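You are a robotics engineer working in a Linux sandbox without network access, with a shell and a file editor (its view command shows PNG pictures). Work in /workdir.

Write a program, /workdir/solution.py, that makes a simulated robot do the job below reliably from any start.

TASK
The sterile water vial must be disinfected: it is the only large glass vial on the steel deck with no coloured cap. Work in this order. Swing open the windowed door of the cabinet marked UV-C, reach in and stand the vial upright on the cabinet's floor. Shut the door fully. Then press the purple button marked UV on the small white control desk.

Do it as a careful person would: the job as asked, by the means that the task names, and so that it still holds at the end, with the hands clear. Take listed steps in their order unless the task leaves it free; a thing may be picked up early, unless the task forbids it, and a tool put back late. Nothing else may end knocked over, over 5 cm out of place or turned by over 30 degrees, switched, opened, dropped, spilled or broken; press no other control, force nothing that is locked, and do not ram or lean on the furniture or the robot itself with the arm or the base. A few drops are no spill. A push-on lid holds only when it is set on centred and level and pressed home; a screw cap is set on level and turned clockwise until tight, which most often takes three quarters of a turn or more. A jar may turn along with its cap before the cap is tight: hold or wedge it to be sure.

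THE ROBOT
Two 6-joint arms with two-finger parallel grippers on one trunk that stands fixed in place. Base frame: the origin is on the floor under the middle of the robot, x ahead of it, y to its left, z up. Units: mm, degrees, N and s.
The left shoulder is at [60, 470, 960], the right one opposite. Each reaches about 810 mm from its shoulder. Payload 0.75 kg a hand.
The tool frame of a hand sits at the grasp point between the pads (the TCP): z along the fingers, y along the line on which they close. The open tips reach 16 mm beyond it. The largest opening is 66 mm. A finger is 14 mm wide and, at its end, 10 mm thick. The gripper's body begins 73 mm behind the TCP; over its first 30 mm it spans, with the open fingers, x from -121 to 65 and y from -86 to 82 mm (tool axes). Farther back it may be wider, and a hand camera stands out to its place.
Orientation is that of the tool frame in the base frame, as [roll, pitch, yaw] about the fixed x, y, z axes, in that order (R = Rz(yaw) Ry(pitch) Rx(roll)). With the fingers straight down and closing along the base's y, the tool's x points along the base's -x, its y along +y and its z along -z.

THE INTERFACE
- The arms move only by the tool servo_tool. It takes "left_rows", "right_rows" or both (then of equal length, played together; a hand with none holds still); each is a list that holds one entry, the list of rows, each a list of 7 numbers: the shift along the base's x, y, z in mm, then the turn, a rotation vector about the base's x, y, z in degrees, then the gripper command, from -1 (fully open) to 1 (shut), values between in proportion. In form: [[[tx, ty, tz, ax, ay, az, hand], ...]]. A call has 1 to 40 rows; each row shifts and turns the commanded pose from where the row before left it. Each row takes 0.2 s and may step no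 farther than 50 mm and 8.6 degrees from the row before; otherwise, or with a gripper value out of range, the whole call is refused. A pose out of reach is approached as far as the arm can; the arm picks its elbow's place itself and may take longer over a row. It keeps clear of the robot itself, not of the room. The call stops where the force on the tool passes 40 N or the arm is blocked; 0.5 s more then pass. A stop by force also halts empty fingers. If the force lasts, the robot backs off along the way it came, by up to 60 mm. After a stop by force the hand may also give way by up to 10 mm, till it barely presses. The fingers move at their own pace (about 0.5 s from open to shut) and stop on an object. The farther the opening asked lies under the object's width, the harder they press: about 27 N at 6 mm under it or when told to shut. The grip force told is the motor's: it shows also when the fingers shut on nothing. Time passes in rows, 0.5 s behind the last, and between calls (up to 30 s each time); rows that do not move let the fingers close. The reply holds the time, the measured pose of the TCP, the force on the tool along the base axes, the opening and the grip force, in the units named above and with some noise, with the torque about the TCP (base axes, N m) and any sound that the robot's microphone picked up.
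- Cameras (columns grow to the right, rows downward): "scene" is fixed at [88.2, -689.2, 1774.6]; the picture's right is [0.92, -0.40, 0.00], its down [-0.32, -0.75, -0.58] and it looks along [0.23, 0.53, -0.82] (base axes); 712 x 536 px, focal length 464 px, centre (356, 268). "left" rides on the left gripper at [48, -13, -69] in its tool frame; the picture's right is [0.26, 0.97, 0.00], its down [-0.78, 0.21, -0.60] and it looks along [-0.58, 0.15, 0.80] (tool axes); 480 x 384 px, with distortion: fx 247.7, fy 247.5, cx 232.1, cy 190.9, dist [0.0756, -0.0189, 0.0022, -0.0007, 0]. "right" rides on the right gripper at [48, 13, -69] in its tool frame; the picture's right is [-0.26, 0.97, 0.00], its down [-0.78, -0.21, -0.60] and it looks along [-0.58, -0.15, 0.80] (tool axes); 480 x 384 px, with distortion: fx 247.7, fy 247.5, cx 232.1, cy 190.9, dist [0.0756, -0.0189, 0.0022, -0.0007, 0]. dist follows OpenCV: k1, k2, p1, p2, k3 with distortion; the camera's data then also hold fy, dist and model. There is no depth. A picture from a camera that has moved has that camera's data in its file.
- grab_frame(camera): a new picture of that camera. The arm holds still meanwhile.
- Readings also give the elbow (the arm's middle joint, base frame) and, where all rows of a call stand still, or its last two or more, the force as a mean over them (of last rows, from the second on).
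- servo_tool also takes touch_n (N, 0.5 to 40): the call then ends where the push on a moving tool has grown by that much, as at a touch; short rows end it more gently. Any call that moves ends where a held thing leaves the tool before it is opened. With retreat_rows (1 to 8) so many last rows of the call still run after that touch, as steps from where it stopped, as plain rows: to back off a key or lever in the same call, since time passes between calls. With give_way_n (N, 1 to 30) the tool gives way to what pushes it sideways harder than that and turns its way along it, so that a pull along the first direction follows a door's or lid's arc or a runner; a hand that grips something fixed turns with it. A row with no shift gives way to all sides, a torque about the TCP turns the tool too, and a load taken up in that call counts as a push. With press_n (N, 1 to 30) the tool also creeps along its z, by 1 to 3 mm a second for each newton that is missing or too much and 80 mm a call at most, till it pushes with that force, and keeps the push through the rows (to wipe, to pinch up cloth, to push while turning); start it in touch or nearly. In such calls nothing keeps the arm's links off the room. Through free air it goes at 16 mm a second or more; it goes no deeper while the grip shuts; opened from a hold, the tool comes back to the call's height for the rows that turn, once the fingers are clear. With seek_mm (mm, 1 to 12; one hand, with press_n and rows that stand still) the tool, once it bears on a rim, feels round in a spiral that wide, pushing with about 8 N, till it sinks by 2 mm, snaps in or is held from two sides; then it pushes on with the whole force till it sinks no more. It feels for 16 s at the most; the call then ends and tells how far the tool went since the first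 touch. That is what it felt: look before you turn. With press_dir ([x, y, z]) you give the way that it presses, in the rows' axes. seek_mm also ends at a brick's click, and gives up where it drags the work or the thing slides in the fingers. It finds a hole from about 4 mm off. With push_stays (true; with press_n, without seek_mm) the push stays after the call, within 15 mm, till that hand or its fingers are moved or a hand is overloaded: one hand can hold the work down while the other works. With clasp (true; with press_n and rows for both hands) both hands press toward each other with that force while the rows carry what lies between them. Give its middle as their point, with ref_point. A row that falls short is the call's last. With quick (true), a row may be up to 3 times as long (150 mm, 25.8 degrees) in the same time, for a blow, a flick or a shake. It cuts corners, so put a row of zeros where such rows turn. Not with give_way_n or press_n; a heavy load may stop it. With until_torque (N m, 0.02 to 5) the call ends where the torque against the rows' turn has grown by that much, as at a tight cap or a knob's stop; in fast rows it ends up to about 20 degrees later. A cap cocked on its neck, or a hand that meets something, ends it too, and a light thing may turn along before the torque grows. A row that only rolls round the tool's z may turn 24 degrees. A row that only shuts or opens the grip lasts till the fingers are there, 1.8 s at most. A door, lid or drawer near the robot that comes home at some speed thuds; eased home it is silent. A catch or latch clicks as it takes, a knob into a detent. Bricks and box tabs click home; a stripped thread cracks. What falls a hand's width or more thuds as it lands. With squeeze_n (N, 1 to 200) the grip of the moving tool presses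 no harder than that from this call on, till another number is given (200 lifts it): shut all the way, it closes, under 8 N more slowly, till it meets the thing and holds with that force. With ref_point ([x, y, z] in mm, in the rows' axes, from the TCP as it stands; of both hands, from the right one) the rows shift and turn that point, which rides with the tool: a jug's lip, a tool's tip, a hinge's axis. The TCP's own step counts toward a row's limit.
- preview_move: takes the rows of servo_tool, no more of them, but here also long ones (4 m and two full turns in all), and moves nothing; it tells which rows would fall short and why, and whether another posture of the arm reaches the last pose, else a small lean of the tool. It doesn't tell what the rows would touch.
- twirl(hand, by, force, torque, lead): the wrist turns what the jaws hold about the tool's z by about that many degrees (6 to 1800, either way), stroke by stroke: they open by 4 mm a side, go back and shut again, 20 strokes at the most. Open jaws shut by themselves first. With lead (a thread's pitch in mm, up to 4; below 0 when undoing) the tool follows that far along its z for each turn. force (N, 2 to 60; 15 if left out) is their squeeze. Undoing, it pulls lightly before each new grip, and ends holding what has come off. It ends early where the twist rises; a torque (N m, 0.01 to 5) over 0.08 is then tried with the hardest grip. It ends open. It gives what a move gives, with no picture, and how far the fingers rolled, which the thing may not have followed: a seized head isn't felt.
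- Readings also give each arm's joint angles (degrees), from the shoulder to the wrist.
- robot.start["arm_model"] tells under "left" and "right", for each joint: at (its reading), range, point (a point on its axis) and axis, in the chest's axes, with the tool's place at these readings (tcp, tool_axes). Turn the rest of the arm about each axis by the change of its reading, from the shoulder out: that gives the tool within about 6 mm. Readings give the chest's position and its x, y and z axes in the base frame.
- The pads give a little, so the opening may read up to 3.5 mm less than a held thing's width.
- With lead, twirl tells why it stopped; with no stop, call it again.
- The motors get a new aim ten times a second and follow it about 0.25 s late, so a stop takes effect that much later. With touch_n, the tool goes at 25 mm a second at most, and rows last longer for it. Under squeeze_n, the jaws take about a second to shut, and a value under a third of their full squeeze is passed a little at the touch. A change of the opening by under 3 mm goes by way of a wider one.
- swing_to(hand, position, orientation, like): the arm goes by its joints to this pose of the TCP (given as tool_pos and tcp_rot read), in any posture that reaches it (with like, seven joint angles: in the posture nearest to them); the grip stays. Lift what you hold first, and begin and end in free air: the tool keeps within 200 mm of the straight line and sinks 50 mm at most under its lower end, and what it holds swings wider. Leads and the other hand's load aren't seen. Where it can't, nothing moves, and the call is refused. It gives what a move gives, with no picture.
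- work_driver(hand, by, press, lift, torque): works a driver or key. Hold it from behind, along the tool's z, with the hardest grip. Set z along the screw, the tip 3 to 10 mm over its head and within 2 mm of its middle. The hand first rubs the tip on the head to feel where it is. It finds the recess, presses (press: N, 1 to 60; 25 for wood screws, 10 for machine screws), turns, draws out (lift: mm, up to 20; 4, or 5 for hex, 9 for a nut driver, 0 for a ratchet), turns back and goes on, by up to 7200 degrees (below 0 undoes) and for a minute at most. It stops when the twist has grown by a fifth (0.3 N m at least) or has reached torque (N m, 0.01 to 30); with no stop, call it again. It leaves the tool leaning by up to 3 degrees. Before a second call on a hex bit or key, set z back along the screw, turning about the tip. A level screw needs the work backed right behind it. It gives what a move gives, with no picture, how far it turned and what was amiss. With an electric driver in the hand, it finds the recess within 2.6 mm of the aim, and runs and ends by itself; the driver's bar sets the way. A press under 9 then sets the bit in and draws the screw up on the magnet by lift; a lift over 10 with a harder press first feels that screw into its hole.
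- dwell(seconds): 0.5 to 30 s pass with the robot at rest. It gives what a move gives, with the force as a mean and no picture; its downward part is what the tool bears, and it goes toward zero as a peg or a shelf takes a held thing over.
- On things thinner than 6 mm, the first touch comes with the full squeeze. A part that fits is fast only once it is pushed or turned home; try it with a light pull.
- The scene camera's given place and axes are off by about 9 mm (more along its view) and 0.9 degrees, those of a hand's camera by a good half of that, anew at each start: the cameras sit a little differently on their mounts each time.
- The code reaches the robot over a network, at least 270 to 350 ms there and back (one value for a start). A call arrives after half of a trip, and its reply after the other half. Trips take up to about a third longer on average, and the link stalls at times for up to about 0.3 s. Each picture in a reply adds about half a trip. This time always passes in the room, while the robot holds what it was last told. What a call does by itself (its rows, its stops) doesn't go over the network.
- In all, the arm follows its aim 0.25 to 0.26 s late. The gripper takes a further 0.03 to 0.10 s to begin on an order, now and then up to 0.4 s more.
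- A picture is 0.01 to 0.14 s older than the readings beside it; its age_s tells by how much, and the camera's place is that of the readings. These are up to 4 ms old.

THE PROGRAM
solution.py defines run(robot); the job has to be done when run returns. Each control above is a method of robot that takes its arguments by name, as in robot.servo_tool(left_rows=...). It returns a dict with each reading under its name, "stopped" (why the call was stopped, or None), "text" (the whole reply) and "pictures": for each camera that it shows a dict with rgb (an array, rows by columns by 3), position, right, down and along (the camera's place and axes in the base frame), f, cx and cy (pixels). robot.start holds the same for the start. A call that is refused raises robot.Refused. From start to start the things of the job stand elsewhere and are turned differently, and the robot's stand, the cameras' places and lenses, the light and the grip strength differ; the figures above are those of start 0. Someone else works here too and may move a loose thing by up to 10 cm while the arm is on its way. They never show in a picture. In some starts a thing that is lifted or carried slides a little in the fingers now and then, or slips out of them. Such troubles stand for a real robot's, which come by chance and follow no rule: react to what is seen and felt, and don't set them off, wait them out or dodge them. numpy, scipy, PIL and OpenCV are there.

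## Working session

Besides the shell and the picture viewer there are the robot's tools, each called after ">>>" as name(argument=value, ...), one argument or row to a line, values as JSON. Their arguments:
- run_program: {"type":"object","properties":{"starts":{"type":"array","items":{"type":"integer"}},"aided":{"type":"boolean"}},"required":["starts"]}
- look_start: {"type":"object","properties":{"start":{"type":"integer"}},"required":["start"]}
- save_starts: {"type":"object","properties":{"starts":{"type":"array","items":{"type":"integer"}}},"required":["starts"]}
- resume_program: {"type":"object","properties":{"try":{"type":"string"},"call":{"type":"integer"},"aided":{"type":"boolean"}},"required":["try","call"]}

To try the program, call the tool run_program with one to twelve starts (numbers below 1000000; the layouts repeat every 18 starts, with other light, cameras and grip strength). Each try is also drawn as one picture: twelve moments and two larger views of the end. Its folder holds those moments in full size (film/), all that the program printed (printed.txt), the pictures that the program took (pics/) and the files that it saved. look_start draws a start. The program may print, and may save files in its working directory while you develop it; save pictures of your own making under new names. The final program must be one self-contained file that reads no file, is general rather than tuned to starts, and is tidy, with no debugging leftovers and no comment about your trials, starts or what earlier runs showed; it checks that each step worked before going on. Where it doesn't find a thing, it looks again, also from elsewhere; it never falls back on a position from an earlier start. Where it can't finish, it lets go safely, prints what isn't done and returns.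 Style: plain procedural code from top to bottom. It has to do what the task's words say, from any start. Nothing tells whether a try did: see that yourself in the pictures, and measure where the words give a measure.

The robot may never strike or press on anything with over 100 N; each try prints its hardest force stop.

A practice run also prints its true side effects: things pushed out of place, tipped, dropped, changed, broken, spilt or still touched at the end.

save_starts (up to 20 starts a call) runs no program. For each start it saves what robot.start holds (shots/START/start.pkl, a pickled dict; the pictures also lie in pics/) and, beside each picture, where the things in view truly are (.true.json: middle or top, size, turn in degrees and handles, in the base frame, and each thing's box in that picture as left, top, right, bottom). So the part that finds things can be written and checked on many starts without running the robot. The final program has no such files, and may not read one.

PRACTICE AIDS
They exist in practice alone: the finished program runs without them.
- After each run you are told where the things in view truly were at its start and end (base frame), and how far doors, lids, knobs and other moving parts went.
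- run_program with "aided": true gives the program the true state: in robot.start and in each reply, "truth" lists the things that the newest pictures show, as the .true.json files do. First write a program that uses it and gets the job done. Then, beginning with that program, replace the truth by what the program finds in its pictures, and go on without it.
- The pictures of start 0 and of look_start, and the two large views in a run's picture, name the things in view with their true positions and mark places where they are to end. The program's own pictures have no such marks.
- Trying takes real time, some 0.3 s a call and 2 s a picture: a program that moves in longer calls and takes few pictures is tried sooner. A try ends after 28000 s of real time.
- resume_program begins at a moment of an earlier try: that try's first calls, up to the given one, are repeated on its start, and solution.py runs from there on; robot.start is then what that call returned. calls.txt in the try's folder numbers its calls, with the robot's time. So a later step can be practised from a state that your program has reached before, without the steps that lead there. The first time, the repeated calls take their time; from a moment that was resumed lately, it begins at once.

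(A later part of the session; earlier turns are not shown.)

View /tmp/sc0.png

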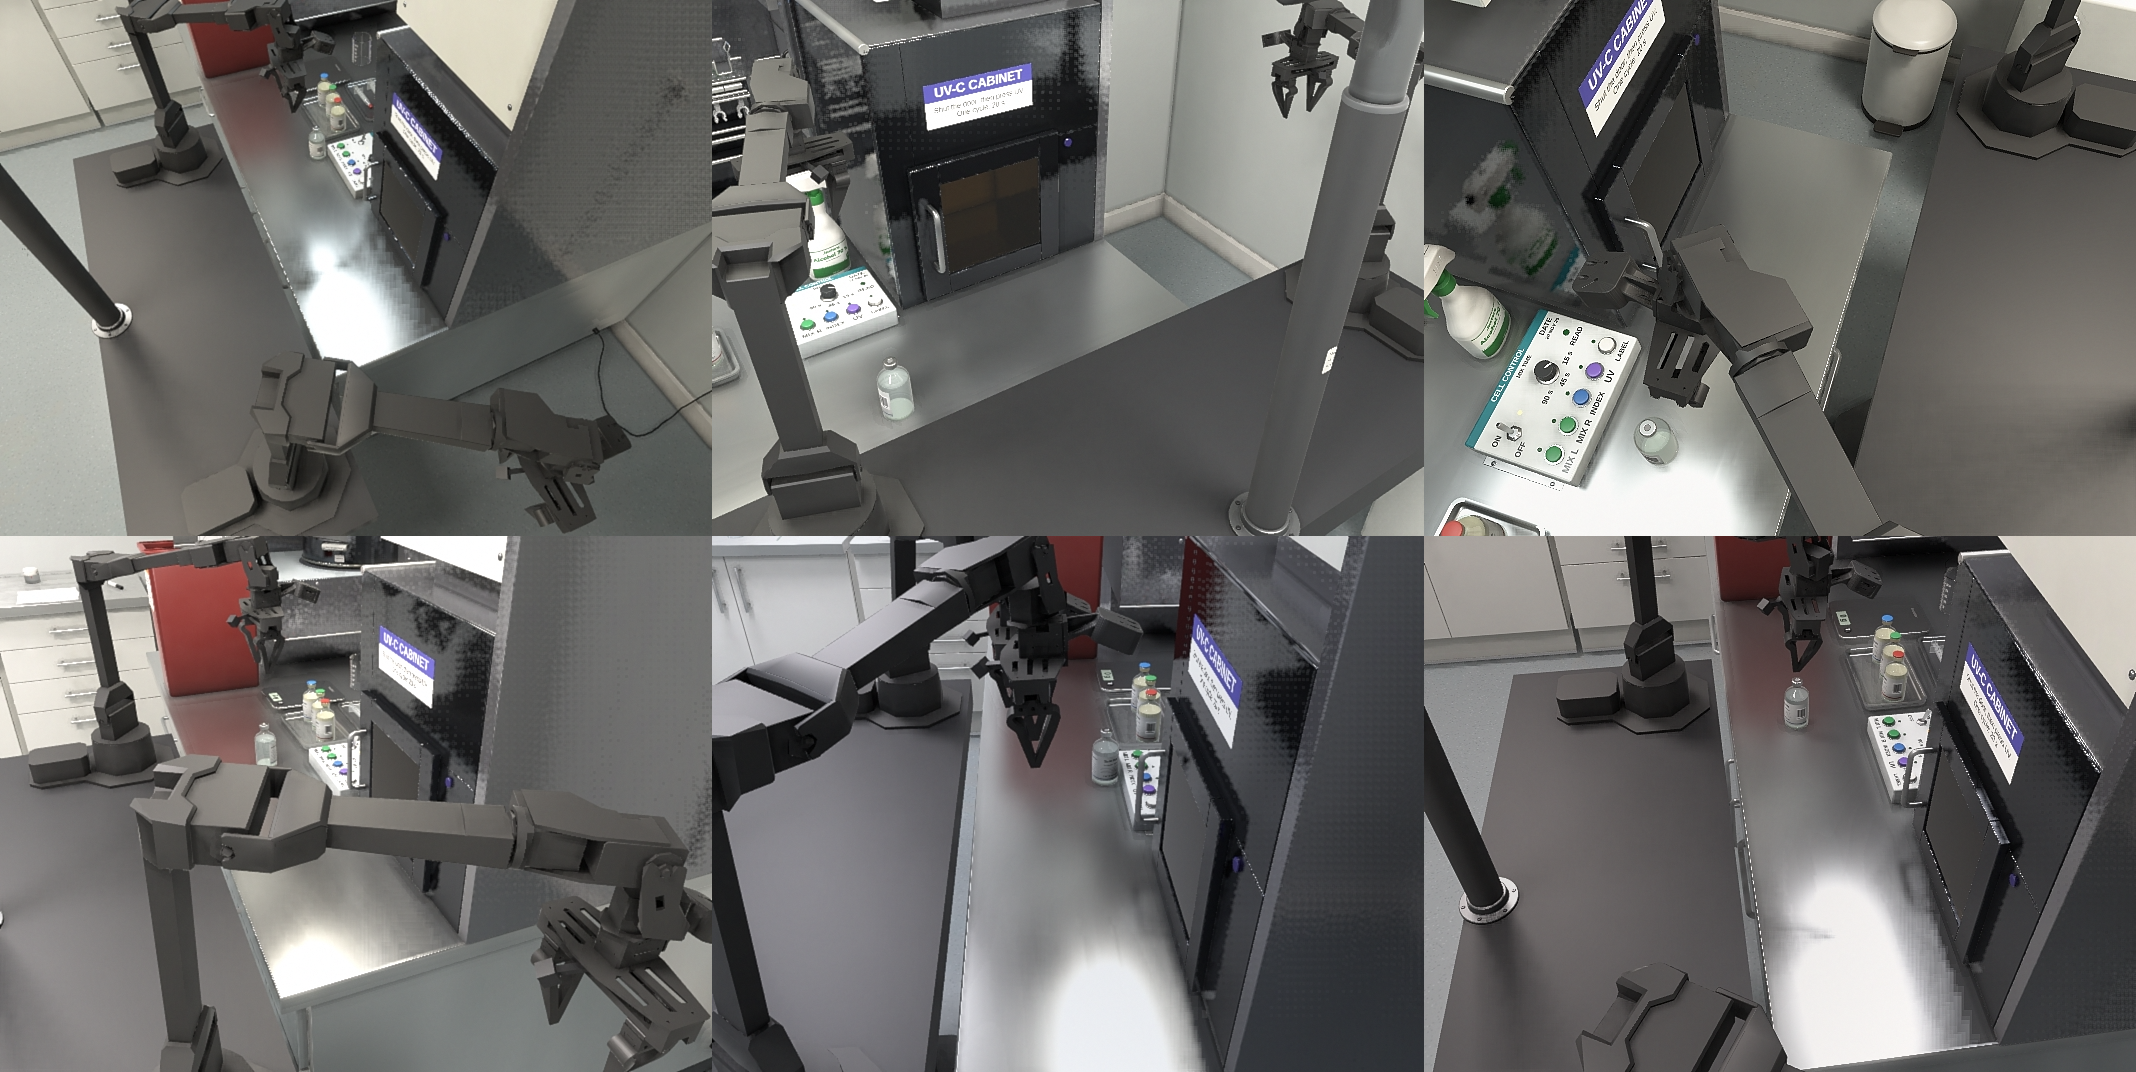

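View /tmp/sc1.png

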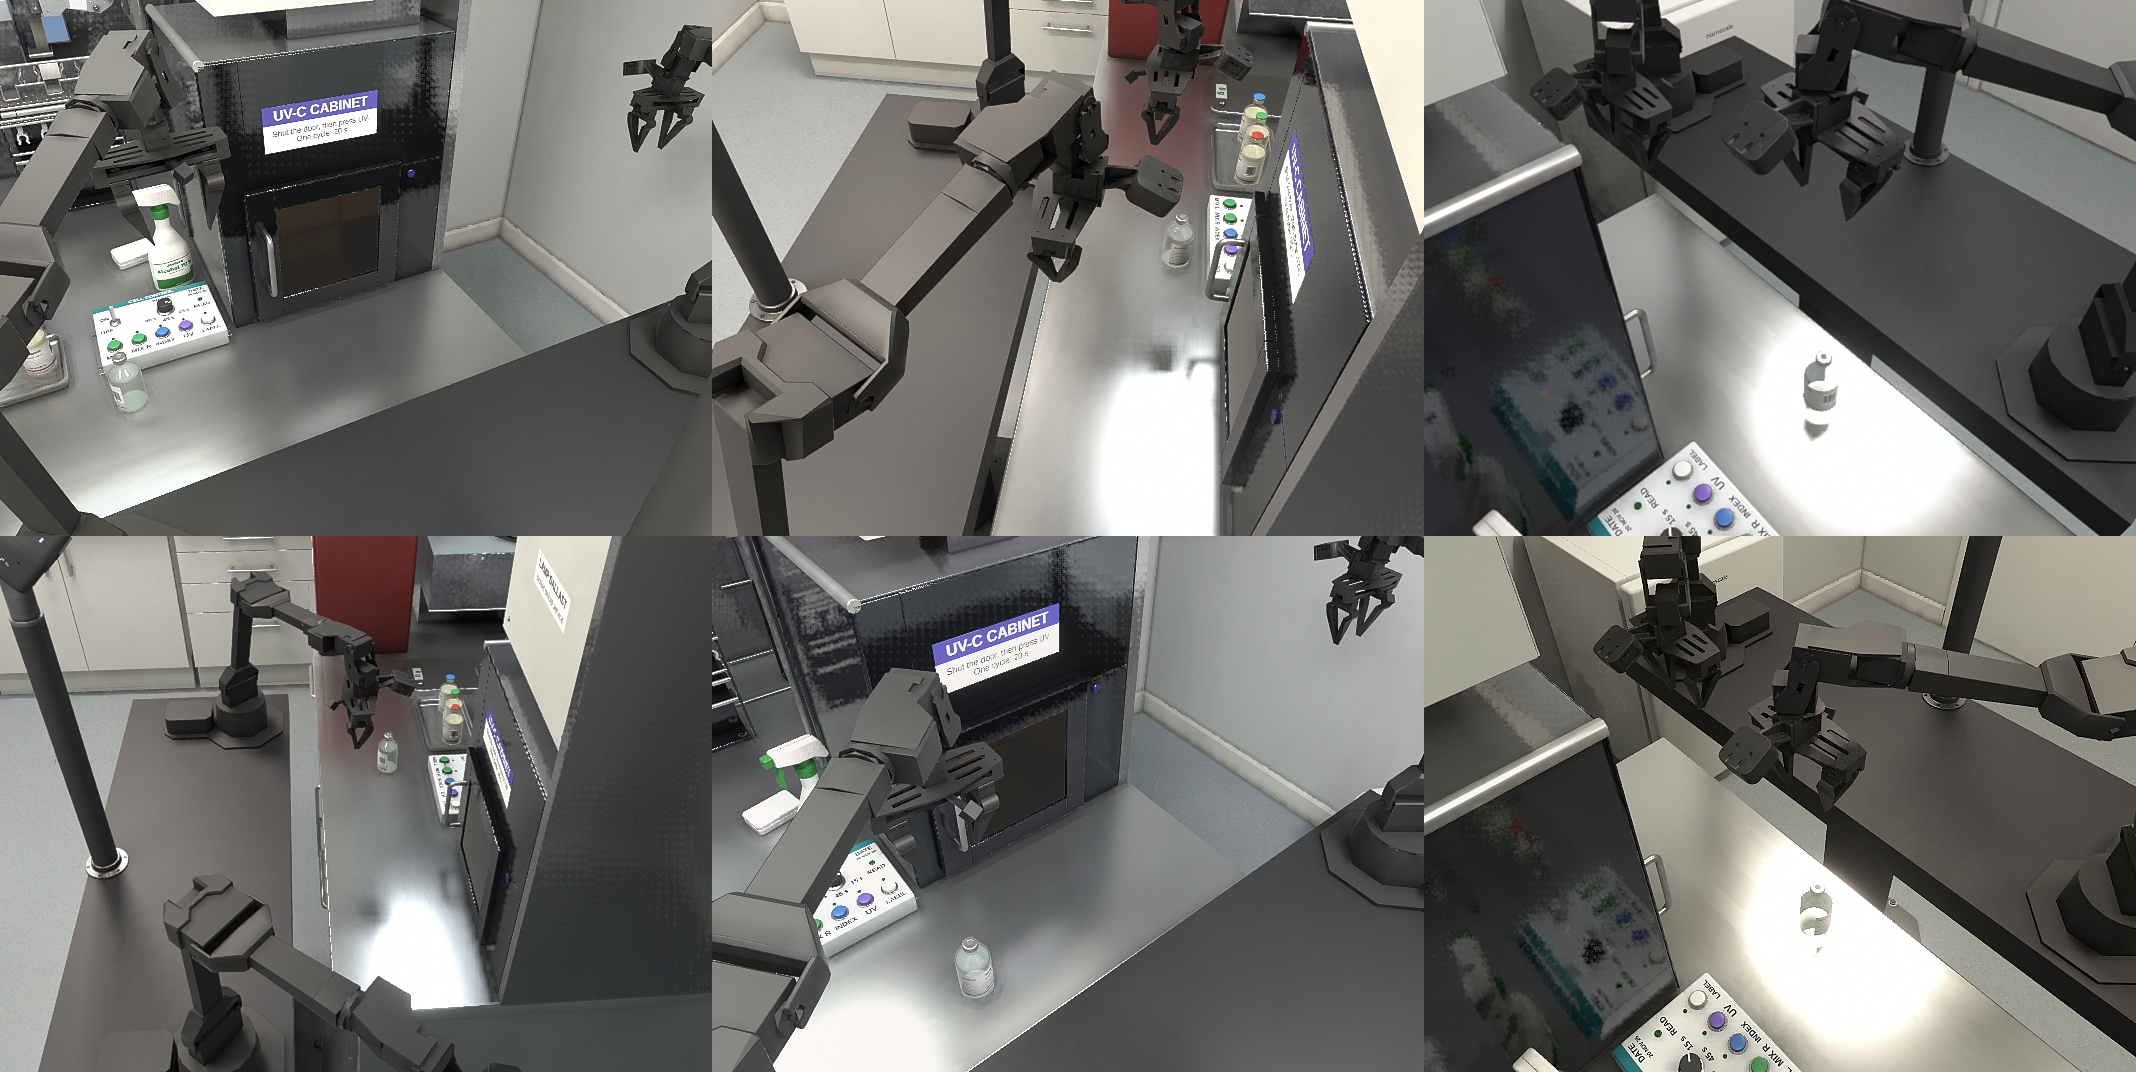

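View /tmp/sc2.png

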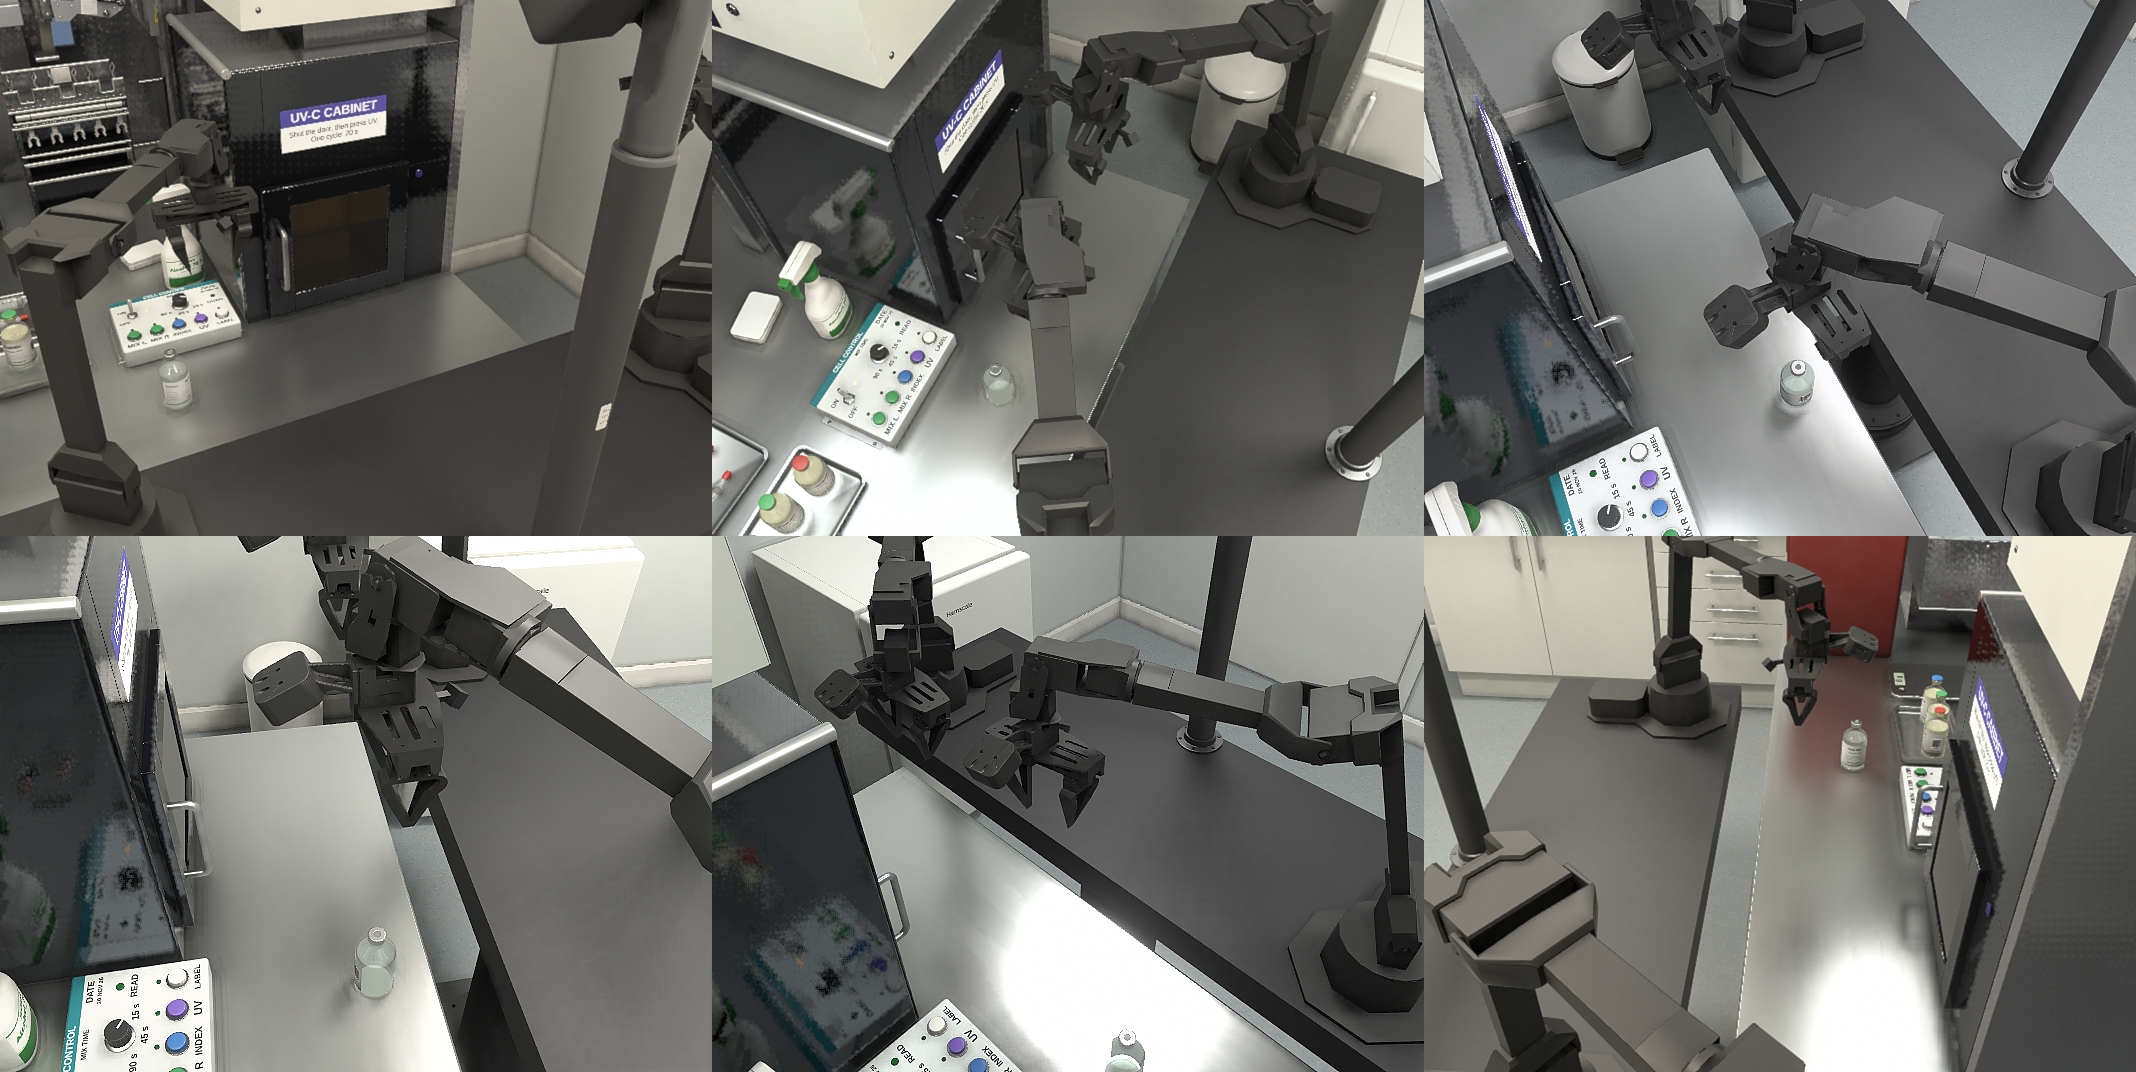

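```bash
cd /workdir; python3 - <<'E'
from PIL import Image
im=Image.new('RGB',(480*4,384*3))
for i in range(12):
    im.paste(Image.open(f'/workdir/shots/{i}/pics/000_left.png'),((i%4)*480,(i//4)*384))
im.save(f'/tmp/l0.png')
im=Image.new('RGB',(480*4,384*2))
for i,s in enumerate([4,7,8,11,13,14,15,16]):
    im.paste(Image.open(f'/workdir/shots/{s}/pics/000_right.png'),((i%4)*480,(i//4)*384))
im.save(f'/tmp/r0.png')
Image.open('/workdir/shots/6/pics/000_scene.png').resize((1424,1072),Image.LANCZOS).save('/tmp/s6.png')
E
```

```text
(no output)
```

View /tmp/l0.png

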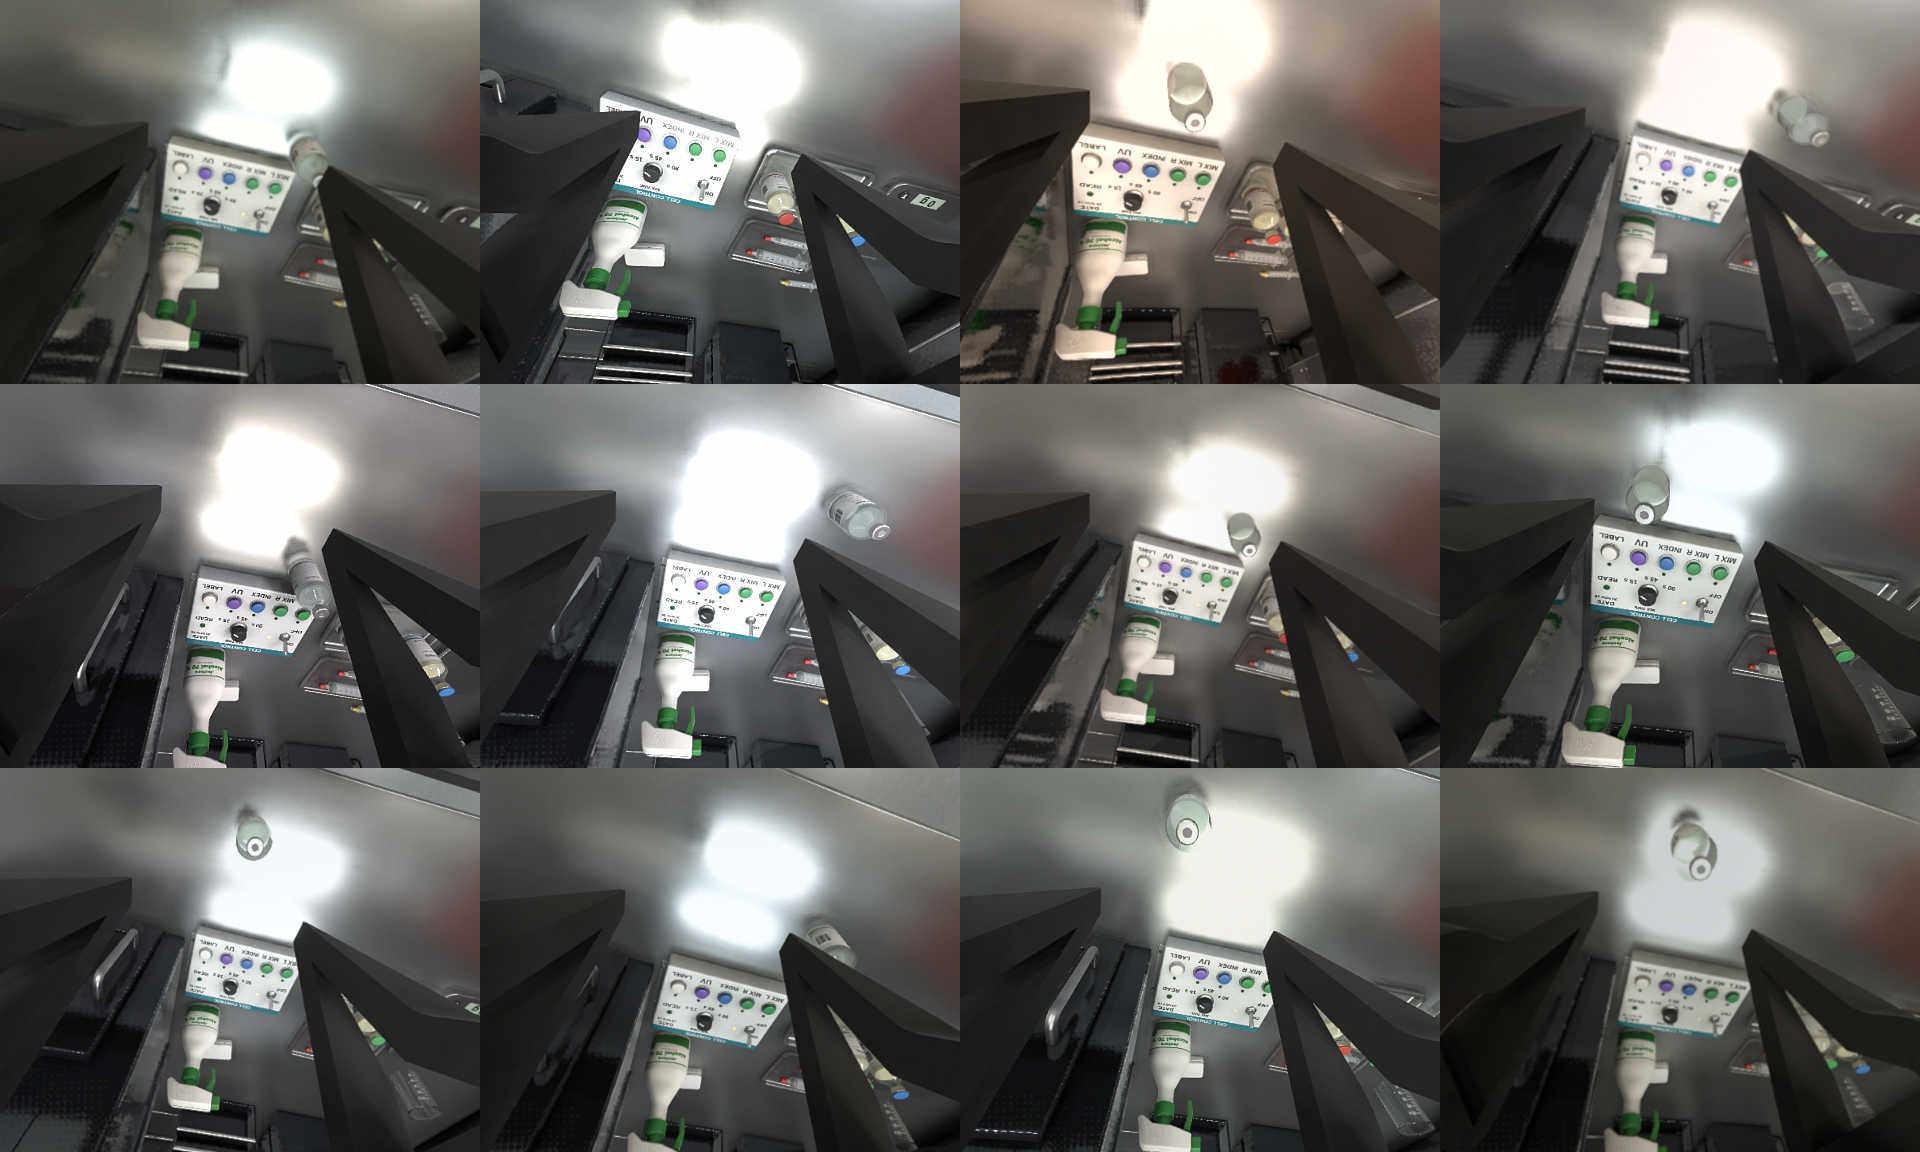

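View /tmp/s6.png

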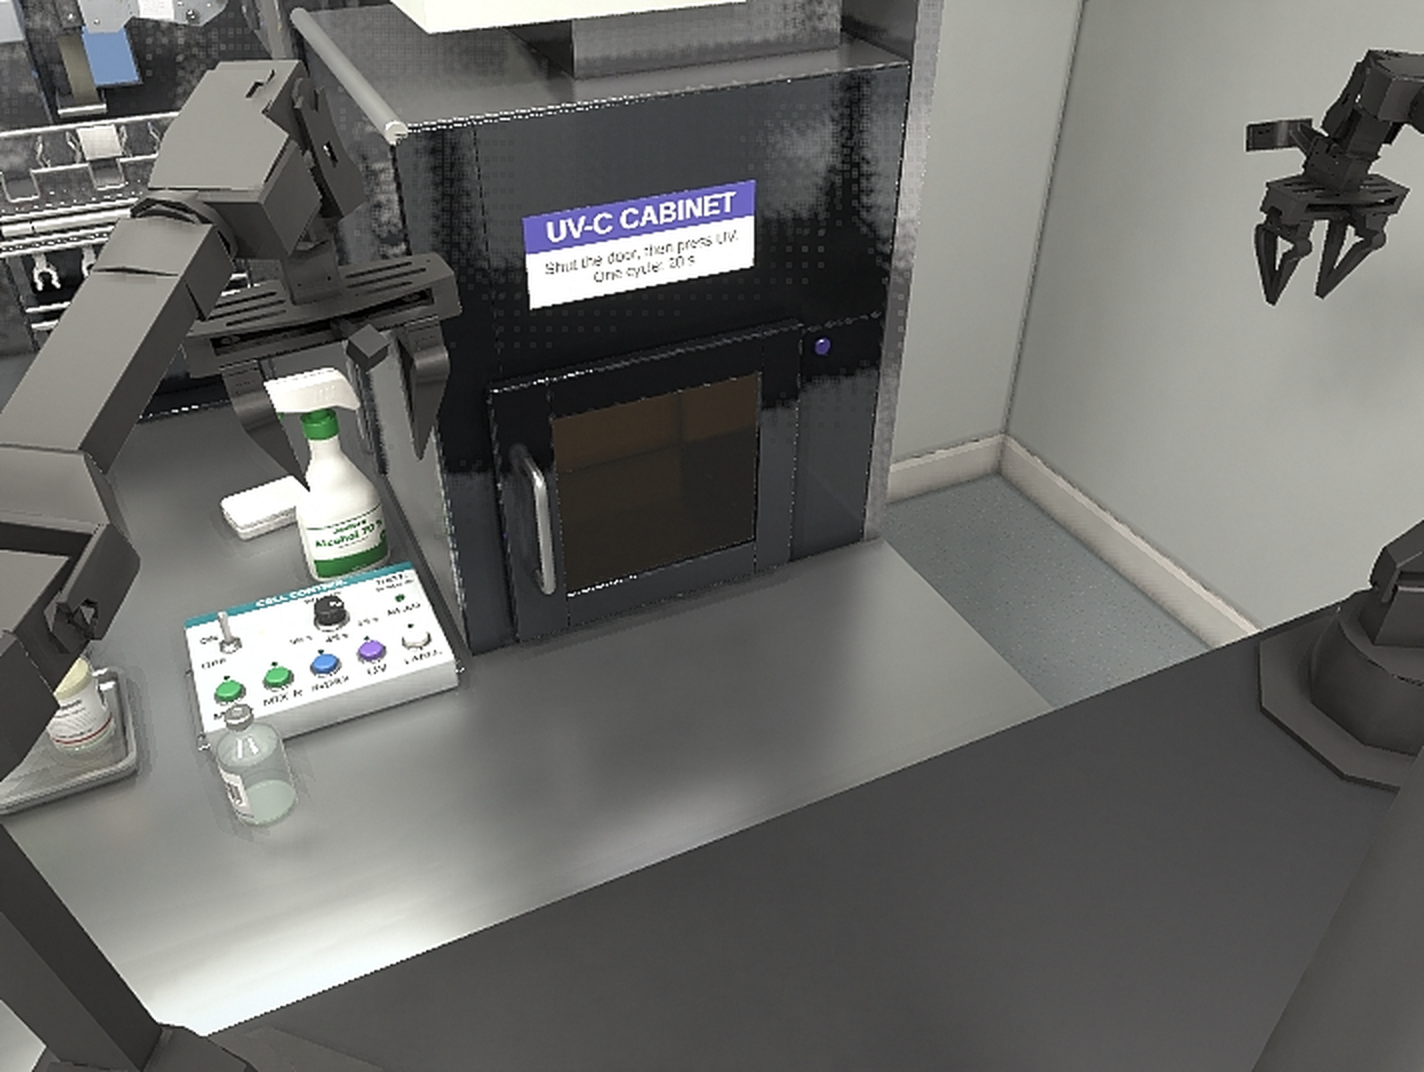

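```bash
mkdir -p /workdir/dev; cd /workdir; cat > dev/kin0.py <<'E'
import pickle, numpy as np
from scipy.spatial.transform import Rotation as Rot
d=pickle.load(open('/workdir/shots/0/start.pkl','rb'))
for side in ['left','right']:
    m=d['arm_model'][side]
    at=np.array(m['at']);P=np.array(m['point']);A=np.array(m['axis'])
    # undo to zero
    R=np.eye(3);t=np.zeros(3)
    print(side)
    for i in range(7):
        print(i,np.round(R@P[i]+t,1),np.round(R@A[i],3))
        if i==2: continue
        Ri=Rot.from_rotvec(A[i]/np.linalg.norm(A[i])*np.radians(-at[i])).as_matrix()
        t=t+R@(P[i]-Ri@P[i]);R=R@Ri
    print('tcp',np.round(R@m['tcp']+t,1),np.round(R@np.array(m['tool_axes']).T,3))
E
python3 dev/kin0.py
cat > solution.py <<'E'
import numpy as np, pickle, time
from scipy.spatial.transform import Rotation as Rot

def orient(yaw,pitch,roll=0):
    # tool z at heading yaw, pitched down by pitch; roll 0: tool x points down/back
    R0=np.array([[0,0,1.],[0,1,0],[-1,0,0]])
    return Rot.from_euler('ZYX',[yaw,pitch,roll],degrees=True).as_matrix()@R0

def run(robot):
    log=[]
    def note(tag,r):
        print(tag, r['text'], list(r['pictures']) if 'pictures' in r else None, [k for k in r])
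        log.append((tag,r))
    s=robot.start
    r=robot.servo_tool(left_rows=[[[-10,-20,0,0,0,0,-1]]*3]); note('a',r)
    r=robot.servo_tool(left_rows=[[[0,0,0,0,0,0,-1]]*3]); note('b',r)
    r=robot.servo_tool(left_rows=[[[0,0,0,0,0,0,-1]]*3]); note('c',r)
    r=robot.grab_frame(camera='left'); note('g',r)
    r=robot.preview_move(left_rows=[[[400,-300,0,0,0,0,-1]]]); print(r)
    for p,o in [((300,120,1050),(-20,45,0)),((330,60,980),(-20,35,0)),((380,80,940),(0,20,0))]:
        e=Rot.from_matrix(orient(*o)).as_euler('xyz',degrees=True)
        r=robot.swing_to(hand='left',position=list(p),orientation=list(e)); print(p,e); note('s',r)
        r=robot.grab_frame(camera='left'); log.append(('g',r))
    r=robot.grab_frame(camera='scene'); log.append(('g',r))
    pickle.dump(log,open('log.pkl','wb'))
E
```

```text
left
0 [ 60. 470. -48.] [ 0.  0. -1.]
1 [ 60. 470.  -0.] [0. 1. 0.]
2 [ 60. 470.  -0.] [0. 0. 0.]
3 [119.6 470.  300. ] [0. 1. 0.]
4 [119.7 470.  499.9] [-0. -0. -1.]
5 [119.7 470.  600. ] [ 0.  1. -0.]
6 [119.7 470.  704.7] [-0. -0. -1.]
tcp [119.6 470.  799.7] [[ 1.     0.001 -0.001]
 [-0.001  1.     0.   ]
 [ 0.001 -0.     1.   ]]
right
0 [  60.  -470.   -48.1] [0. 0. 1.]
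1 [  60. -470.    0.] [0. 1. 0.]
2 [  60. -470.    0.] [0. 0. 0.]
3 [ 119.5 -470.   300. ] [ 0.  1. -0.]
4 [ 119.5 -470.   500. ] [ 0. -0.  1.]
5 [ 119.5 -470.   600.1] [0. 1. 0.]
6 [ 119.5 -470.   704.8] [ 0. -0.  1.]
tcp [ 119.5 -470.   799.9] [[ 1.    -0.001 -0.001]
 [ 0.001  1.    -0.   ]
 [ 0.001 -0.     1.   ]]
```

>>> run_program(
  starts=[6],
  aided=true,
)

```text
start 6: the program ran to its end; ended at 12 s after 12 calls; force stops 0; side effects: none; picture: runs/002_start6/film.png
truly, at the start (base frame, mm): ultraviolet cabinet door middle [500.0, 15.0, 930.0], turned to 0.0 degrees (shut 0.0, open 120.0); sterile water vial middle [407.0, 402.0, 833.0], turned 118.0 degrees; ultraviolet start button middle [511.0, 286.0, 822.0], slid to -0.0 (shut 0.0, open 4.0); carousel index button middle [511.0, 327.0, 822.0], slid to -0.0 (shut 0.0, open 4.0); label print button middle [511.0, 246.0, 822.0], slid to -0.0 (shut 0.0, open 4.0); right mixer button middle [511.0, 368.0, 822.0], slid to -0.0 (shut 0.0, open 4.0); left mixer button middle [511.0, 409.0, 822.0], slid to -0.0 (shut 0.0, open 4.0); mix time dial middle [573.0, 310.0, 828.0], turned to -60.0 degrees (shut -60.0, open 60.0); flip cap middle [553.0, 532.0, 893.0], turned -96.0 degrees; cell power switch middle [583.0, 400.0, 838.0], turned to 22.0 degrees (shut -22.0, open 22.0); spray bottle trigger middle [695.0, 310.0, 960.0], turned to -0.0 degrees (shut 0.0, open 20.0)
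truly, at the end (base frame, mm): ultraviolet cabinet door middle [500.0, 15.0, 930.0], turned to 0.0 degrees (shut 0.0, open 120.0); sterile water vial middle [407.0, 402.0, 833.0], turned 118.0 degrees; ultraviolet start button middle [511.0, 286.0, 822.0], slid to -0.0 (shut 0.0, open 4.0); label print button middle [511.0, 246.0, 822.0], slid to -0.0 (shut 0.0, open 4.0); carousel index button middle [511.0, 327.0, 822.0], slid to -0.0 (shut 0.0, open 4.0); mix time dial middle [573.0, 310.0, 828.0], turned to -60.0 degrees (shut -60.0, open 60.0); spray bottle middle [700.0, 280.0, 892.0], turned -80.0 degrees; cell power switch middle [583.0, 400.0, 838.0], turned to 22.0 degrees (shut -22.0, open 22.0); spray bottle trigger middle [695.0, 310.0, 960.0], turned to -0.0 degrees (shut 0.0, open 20.0)
truly, parts that move: ultraviolet cabinet door turns from 0 (shut) to 120 (open) degrees: 0 at the start, 0 to 0 on the way, 0 at the end; ultraviolet start button slides from 0 (shut) to 4 (open) mm: -0 at the start, -0 to -0 on the way, -0 at the end; carousel index button slides from 0 (shut) to 4 (open) mm: -0 at the start, -0 to -0 on the way, -0 at the end; label print button slides from 0 (shut) to 4 (open) mm: -0 at the start, -0 to -0 on the way, -0 at the end; right mixer button slides from 0 (shut) to 4 (open) mm: -0 at the start, -0 to -0 on the way, -0 at the end; left mixer button slides from 0 (shut) to 4 (open) mm: -0 at the start, -0 to -0 on the way, -0 at the end; mix time dial turns from -60 (shut) to 60 (open) degrees: -60 at the start, -60 to -60 on the way, -60 at the end; cell power switch turns from -22 (shut) to 22 (open) degrees: 22 at the start, 22 to 22 on the way, 22 at the end
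text', 'clock', 'left_tool_pos', 'left_tcp_rot', 'left_force', 'left_moment', 'left_grip_width', 'left_finger_force', 'left_joint angles', 'left_elbow', 'right_tool_pos', 'right_tcp_rot', 'right_force', 'right_moment', 'right_grip_width', 'right_finger_force', 'right_joint angles', 'right_elbow', 'chest position', 'chest axes', 'truth', 'pictures']
(330, 60, 980) [180.  55. 160.]
s clock: 8.8
left_tool_pos: [330.8, 63.5, 976.9]
left_tcp_rot: [179.4, 54.3, 159.9]
left_force: [-1.2, 2.1, 4.5]
left_moment: [0.14, -0.05, 0.34]
left_grip_width: 66.0
left_finger_force: 0.0
left_joint angles: [71.6, 10.4, 0.0, 109.8, -68.4, 43.7, 97.8]
left_elbow: [94.3, 363.7, 1238.3]
right_tool_pos: [381.9, -633.3, 1054.1]
right_tcp_rot: [179.9, -0.4, 179.9]
right_force: [0.6, 0.5, -0.8]
right_moment: [0.03, 0.02, -0.02]
right_grip_width: 65.9
right_finger_force: 0.1
right_joint angles: [-26.9, 0.6, 0.0, 90.5, -0.1, 89.4, -26.8]
right_elbow: [116.2, -498.0, 1259.2]
chest position: [0.1, -0.2, 960.1]
chest axes: [[1.0, 0.0, 0.0], [0.0, 1.0, 0.0], [0.0, 0.0, 1.0]] [] ['stopped', 'text', 'clock', 'left_tool_pos', 'left_tcp_rot', 'left_force', 'left_moment', 'left_grip_width', 'left_finger_force', 'left_joint angles', 'left_elbow', 'right_tool_pos', 'right_tcp_rot', 'right_force', 'right_moment', 'right_grip_width', 'right_finger_force', 'right_joint angles', 'right_elbow', 'chest position', 'chest axes', 'truth', 'pictures']
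(380, 80, 940) [180.  70. 180.]
s clock: 10.7
left_tool_pos: [376.9, 82.6, 933.2]
left_tcp_rot: [178.2, 68.8, 178.0]
left_force: [-3.6, 11.7, 3.2]
left_moment: [-0.14, 0.34, -0.18]
left_grip_width: 66.0
left_finger_force: 0.1
left_joint angles: [71.4, 25.8, 0.0, 105.7, -85.3, 62.4, 126.1]
left_elbow: [119.4, 298.1, 1201.8]
right_tool_pos: [381.8, -633.3, 1054.1]
right_tcp_rot: [179.9, -0.4, 179.9]
right_force: [0.6, -0.7, 0.0]
right_moment: [0.01, 0.01, 0.0]
right_grip_width: 65.9
right_finger_force: 0.1
right_joint angles: [-26.9, 0.6, 0.0, 90.5, -0.1, 89.4, -26.8]
right_elbow: [116.2, -498.0, 1259.2]
chest position: [0.1, -0.2, 960.1]
chest axes: [[1.0, 0.0, 0.0], [0.0, 1.0, 0.0], [0.0, 0.0, 1.0]] [] ['stopped', 'text', 'clock', 'left_tool_pos', 'left_tcp_rot', 'left_force', 'left_moment', 'left_grip_width', 'left_finger_force', 'left_joint angles', 'left_elbow', 'right_tool_pos', 'right_tcp_rot', 'right_force', 'right_moment', 'right_grip_width', 'right_finger_force', 'right_joint angles', 'right_elbow', 'chest position', 'chest axes', 'truth', 'pictures']
```

```bash
cd /workdir; ls -R runs/002_start6 | head -50; cat runs/002_start6/calls.txt; grep -v -e '^right_' -e '^chest position' -e elbow runs/002_start6/printed.txt | cut -c1-200 | head -60; ls
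```

```text
runs/002_start6:
calls.txt
film
film.png
log.pkl
pics
printed.txt
solution.py

runs/002_start6/film:
00_0s.png
01_0s.png
02_7s.png
03_7s.png
04_7s.png
05_7s.png
06_11s.png
07_11s.png
08_11s.png
09_11s.png
10_12s.png
11_12s.png

runs/002_start6/pics:
000_left.json
000_left.png
000_right.json
000_right.png
000_scene.json
000_scene.png
004_left.json
004_left.png
008_left.json
008_left.png
010_left.json
010_left.png
012_left.json
012_left.png
013_scene.json
013_scene.png
1 1.3 s servo_tool
2 2.7 s servo_tool
3 4.1 s servo_tool
4 4.4 s grab_frame
5 4.8 s preview_move
6 6.9 s swing_to
7 7.2 s grab_frame
8 8.8 s swing_to
9 9.1 s grab_frame
10 10.7 s swing_to
11 10.9 s grab_frame
12 11.4 s grab_frame
a clock: 1.3
left_tool_pos: [273.3, 229.8, 1155.6]
left_tcp_rot: [179.6, -0.2, 179.9]
left_force: [-7.3, 10.1, -10.7]
left_moment: [-0.14, -0.03, -0.08]
left_grip_width: 66.0
left_finger_force: 0.0
left_joint angles: [48.5, -4.3, 0.0, 76.5, -0.1, 108.2, 48.3]
left joints allow a turn about the tool's z of: [220.0, -120.0]
b clock: 2.7
left_tool_pos: [273.0, 229.1, 1156.1]
left_tcp_rot: [179.7, -0.1, 179.9]
left_force: [-6.9, 9.2, -9.9]
left_mean force: [-7.13, 9.43, -10.43]
left_moment: [-0.14, -0.02, -0.07]
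left_grip_width: 66.0
left_finger_force: 0.0
left_joint angles: [48.6, -4.2, 0.0, 76.4, -0.1, 108.2, 48.4]
left joints allow a turn about the tool's z of: [220.0, -120.0]
c clock: 4.1
left_tool_pos: [273.0, 229.0, 1156.3]
left_tcp_rot: [179.7, -0.1, 179.8]
left_force: [-6.1, 8.5, -8.3]
left_mean force: [-6.19, 8.52, -9.01]
left_moment: [-0.15, -0.01, -0.04]
left_grip_width: 66.0
left_finger_force: 0.1
left_joint angles: [48.6, -4.2, 0.0, 76.3, -0.1, 108.2, 48.4]
left joints allow a turn about the tool's z of: [220.0, -120.0]
g taken ['left'] ['stopped', 'text', 'taken', 'truth', 'pictures']
{'stopped': None, 'text': 'left hand would fall short: row 1 (row 1: joint 5 at its end (1 is at the shoulder); short by 369.0 mm and 0.0 degrees; no clear posture reaches the last pose from here)', '
(300, 120, 1050) [180.  45. 160.]
s clock: 6.9
left_tool_pos: [301.3, 119.7, 1037.5]
left_tcp_rot: [178.0, 43.3, 159.2]
left_force: [4.4, -12.8, 3.1]
left_moment: [0.28, 0.11, 0.23]
left_grip_width: 66.0
left_finger_force: 0.0
left_joint angles: [70.2, -4.0, 0.0, 109.6, -42.8, 53.2, 70.2]
(330, 60, 980) [180.  55. 160.]
s clock: 8.8
left_tool_pos: [330.8, 63.5, 976.9]
left_tcp_rot: [179.4, 54.3, 159.9]
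left_force: [-1.2, 2.1, 4.5]
left_moment: [0.14, -0.05, 0.34]
left_grip_width: 66.0
left_finger_force: 0.0
left_joint angles: [71.6, 10.4, 0.0, 109.8, -68.4, 43.7, 97.8]
(380, 80, 940) [180.  70. 180.]
s clock: 10.7
left_tool_pos: [376.9, 82.6, 933.2]
left_tcp_rot: [178.2, 68.8, 178.0]
left_force: [-3.6, 11.7, 3.2]
left_moment: [-0.14, 0.34, -0.18]
left_grip_width: 66.0
left_finger_force: 0.1
left_joint angles: [71.4, 25.8, 0.0, 105.7, -85.3, 62.4, 126.1]
dev
pics
runs
shots
solution.py
start0
```

View /workdir/runs/002_start6/film.png

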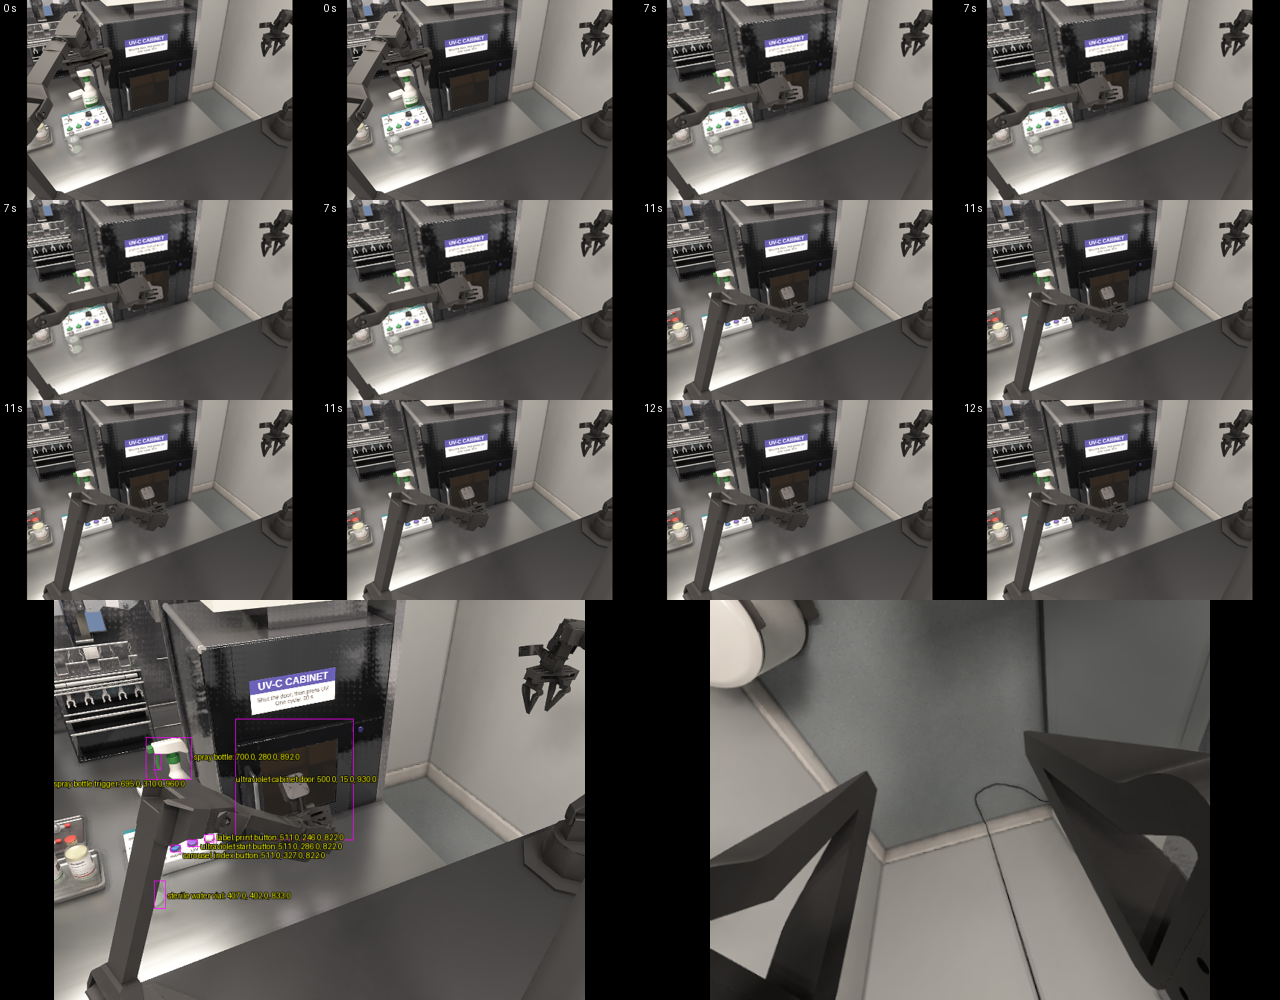

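```bash
cd /workdir; cat > dev/mont.py <<'E'
import sys
from PIL import Image, ImageDraw
# usage: mont.py out cols scale [flip] files...
out=sys.argv[1];cols=int(sys.argv[2]);sc=float(sys.argv[3]);fs=sys.argv[4:]
ims=[]
for f in fs:
    im=Image.open(f).convert('RGB')
    if 'left' in f or 'right' in f: im=im.rotate(180)
    im=im.resize((int(im.width*sc),int(im.height*sc)),Image.LANCZOS)
    ImageDraw.Draw(im).text((3,3),f.split('runs/')[-1],fill=(255,255,0))
    ims.append(im)
w=max(i.width for i in ims);h=max(i.height for i in ims)
M=Image.new('RGB',(w*cols,h*((len(ims)+cols-1)//cols)))
for k,i in enumerate(ims): M.paste(i,((k%cols)*w,(k//cols)*h))
M.save(out)
E
R=runs/002_start6/pics; python3 dev/mont.py /tmp/m.png 2 1.5 $R/004_left.png $R/008_left.png $R/010_left.png $R/012_left.png; python3 - <<'E'
import pickle
log=pickle.load(open('/workdir/runs/002_start6/log.pkl','rb'))
print(log[3][1]['text']); print(log[3][1]['taken'])
print([t['name'] for t in log[-2][1]['truth']])
E
```

```text
taken

['ultraviolet cabinet door', 'sterile water vial', 'ultraviolet start button', 'label print button', 'carousel index button', 'mix time dial', 'right mixer button', 'left mixer button', 'spray bottle', 'cell power switch', 'spray bottle trigger']
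```

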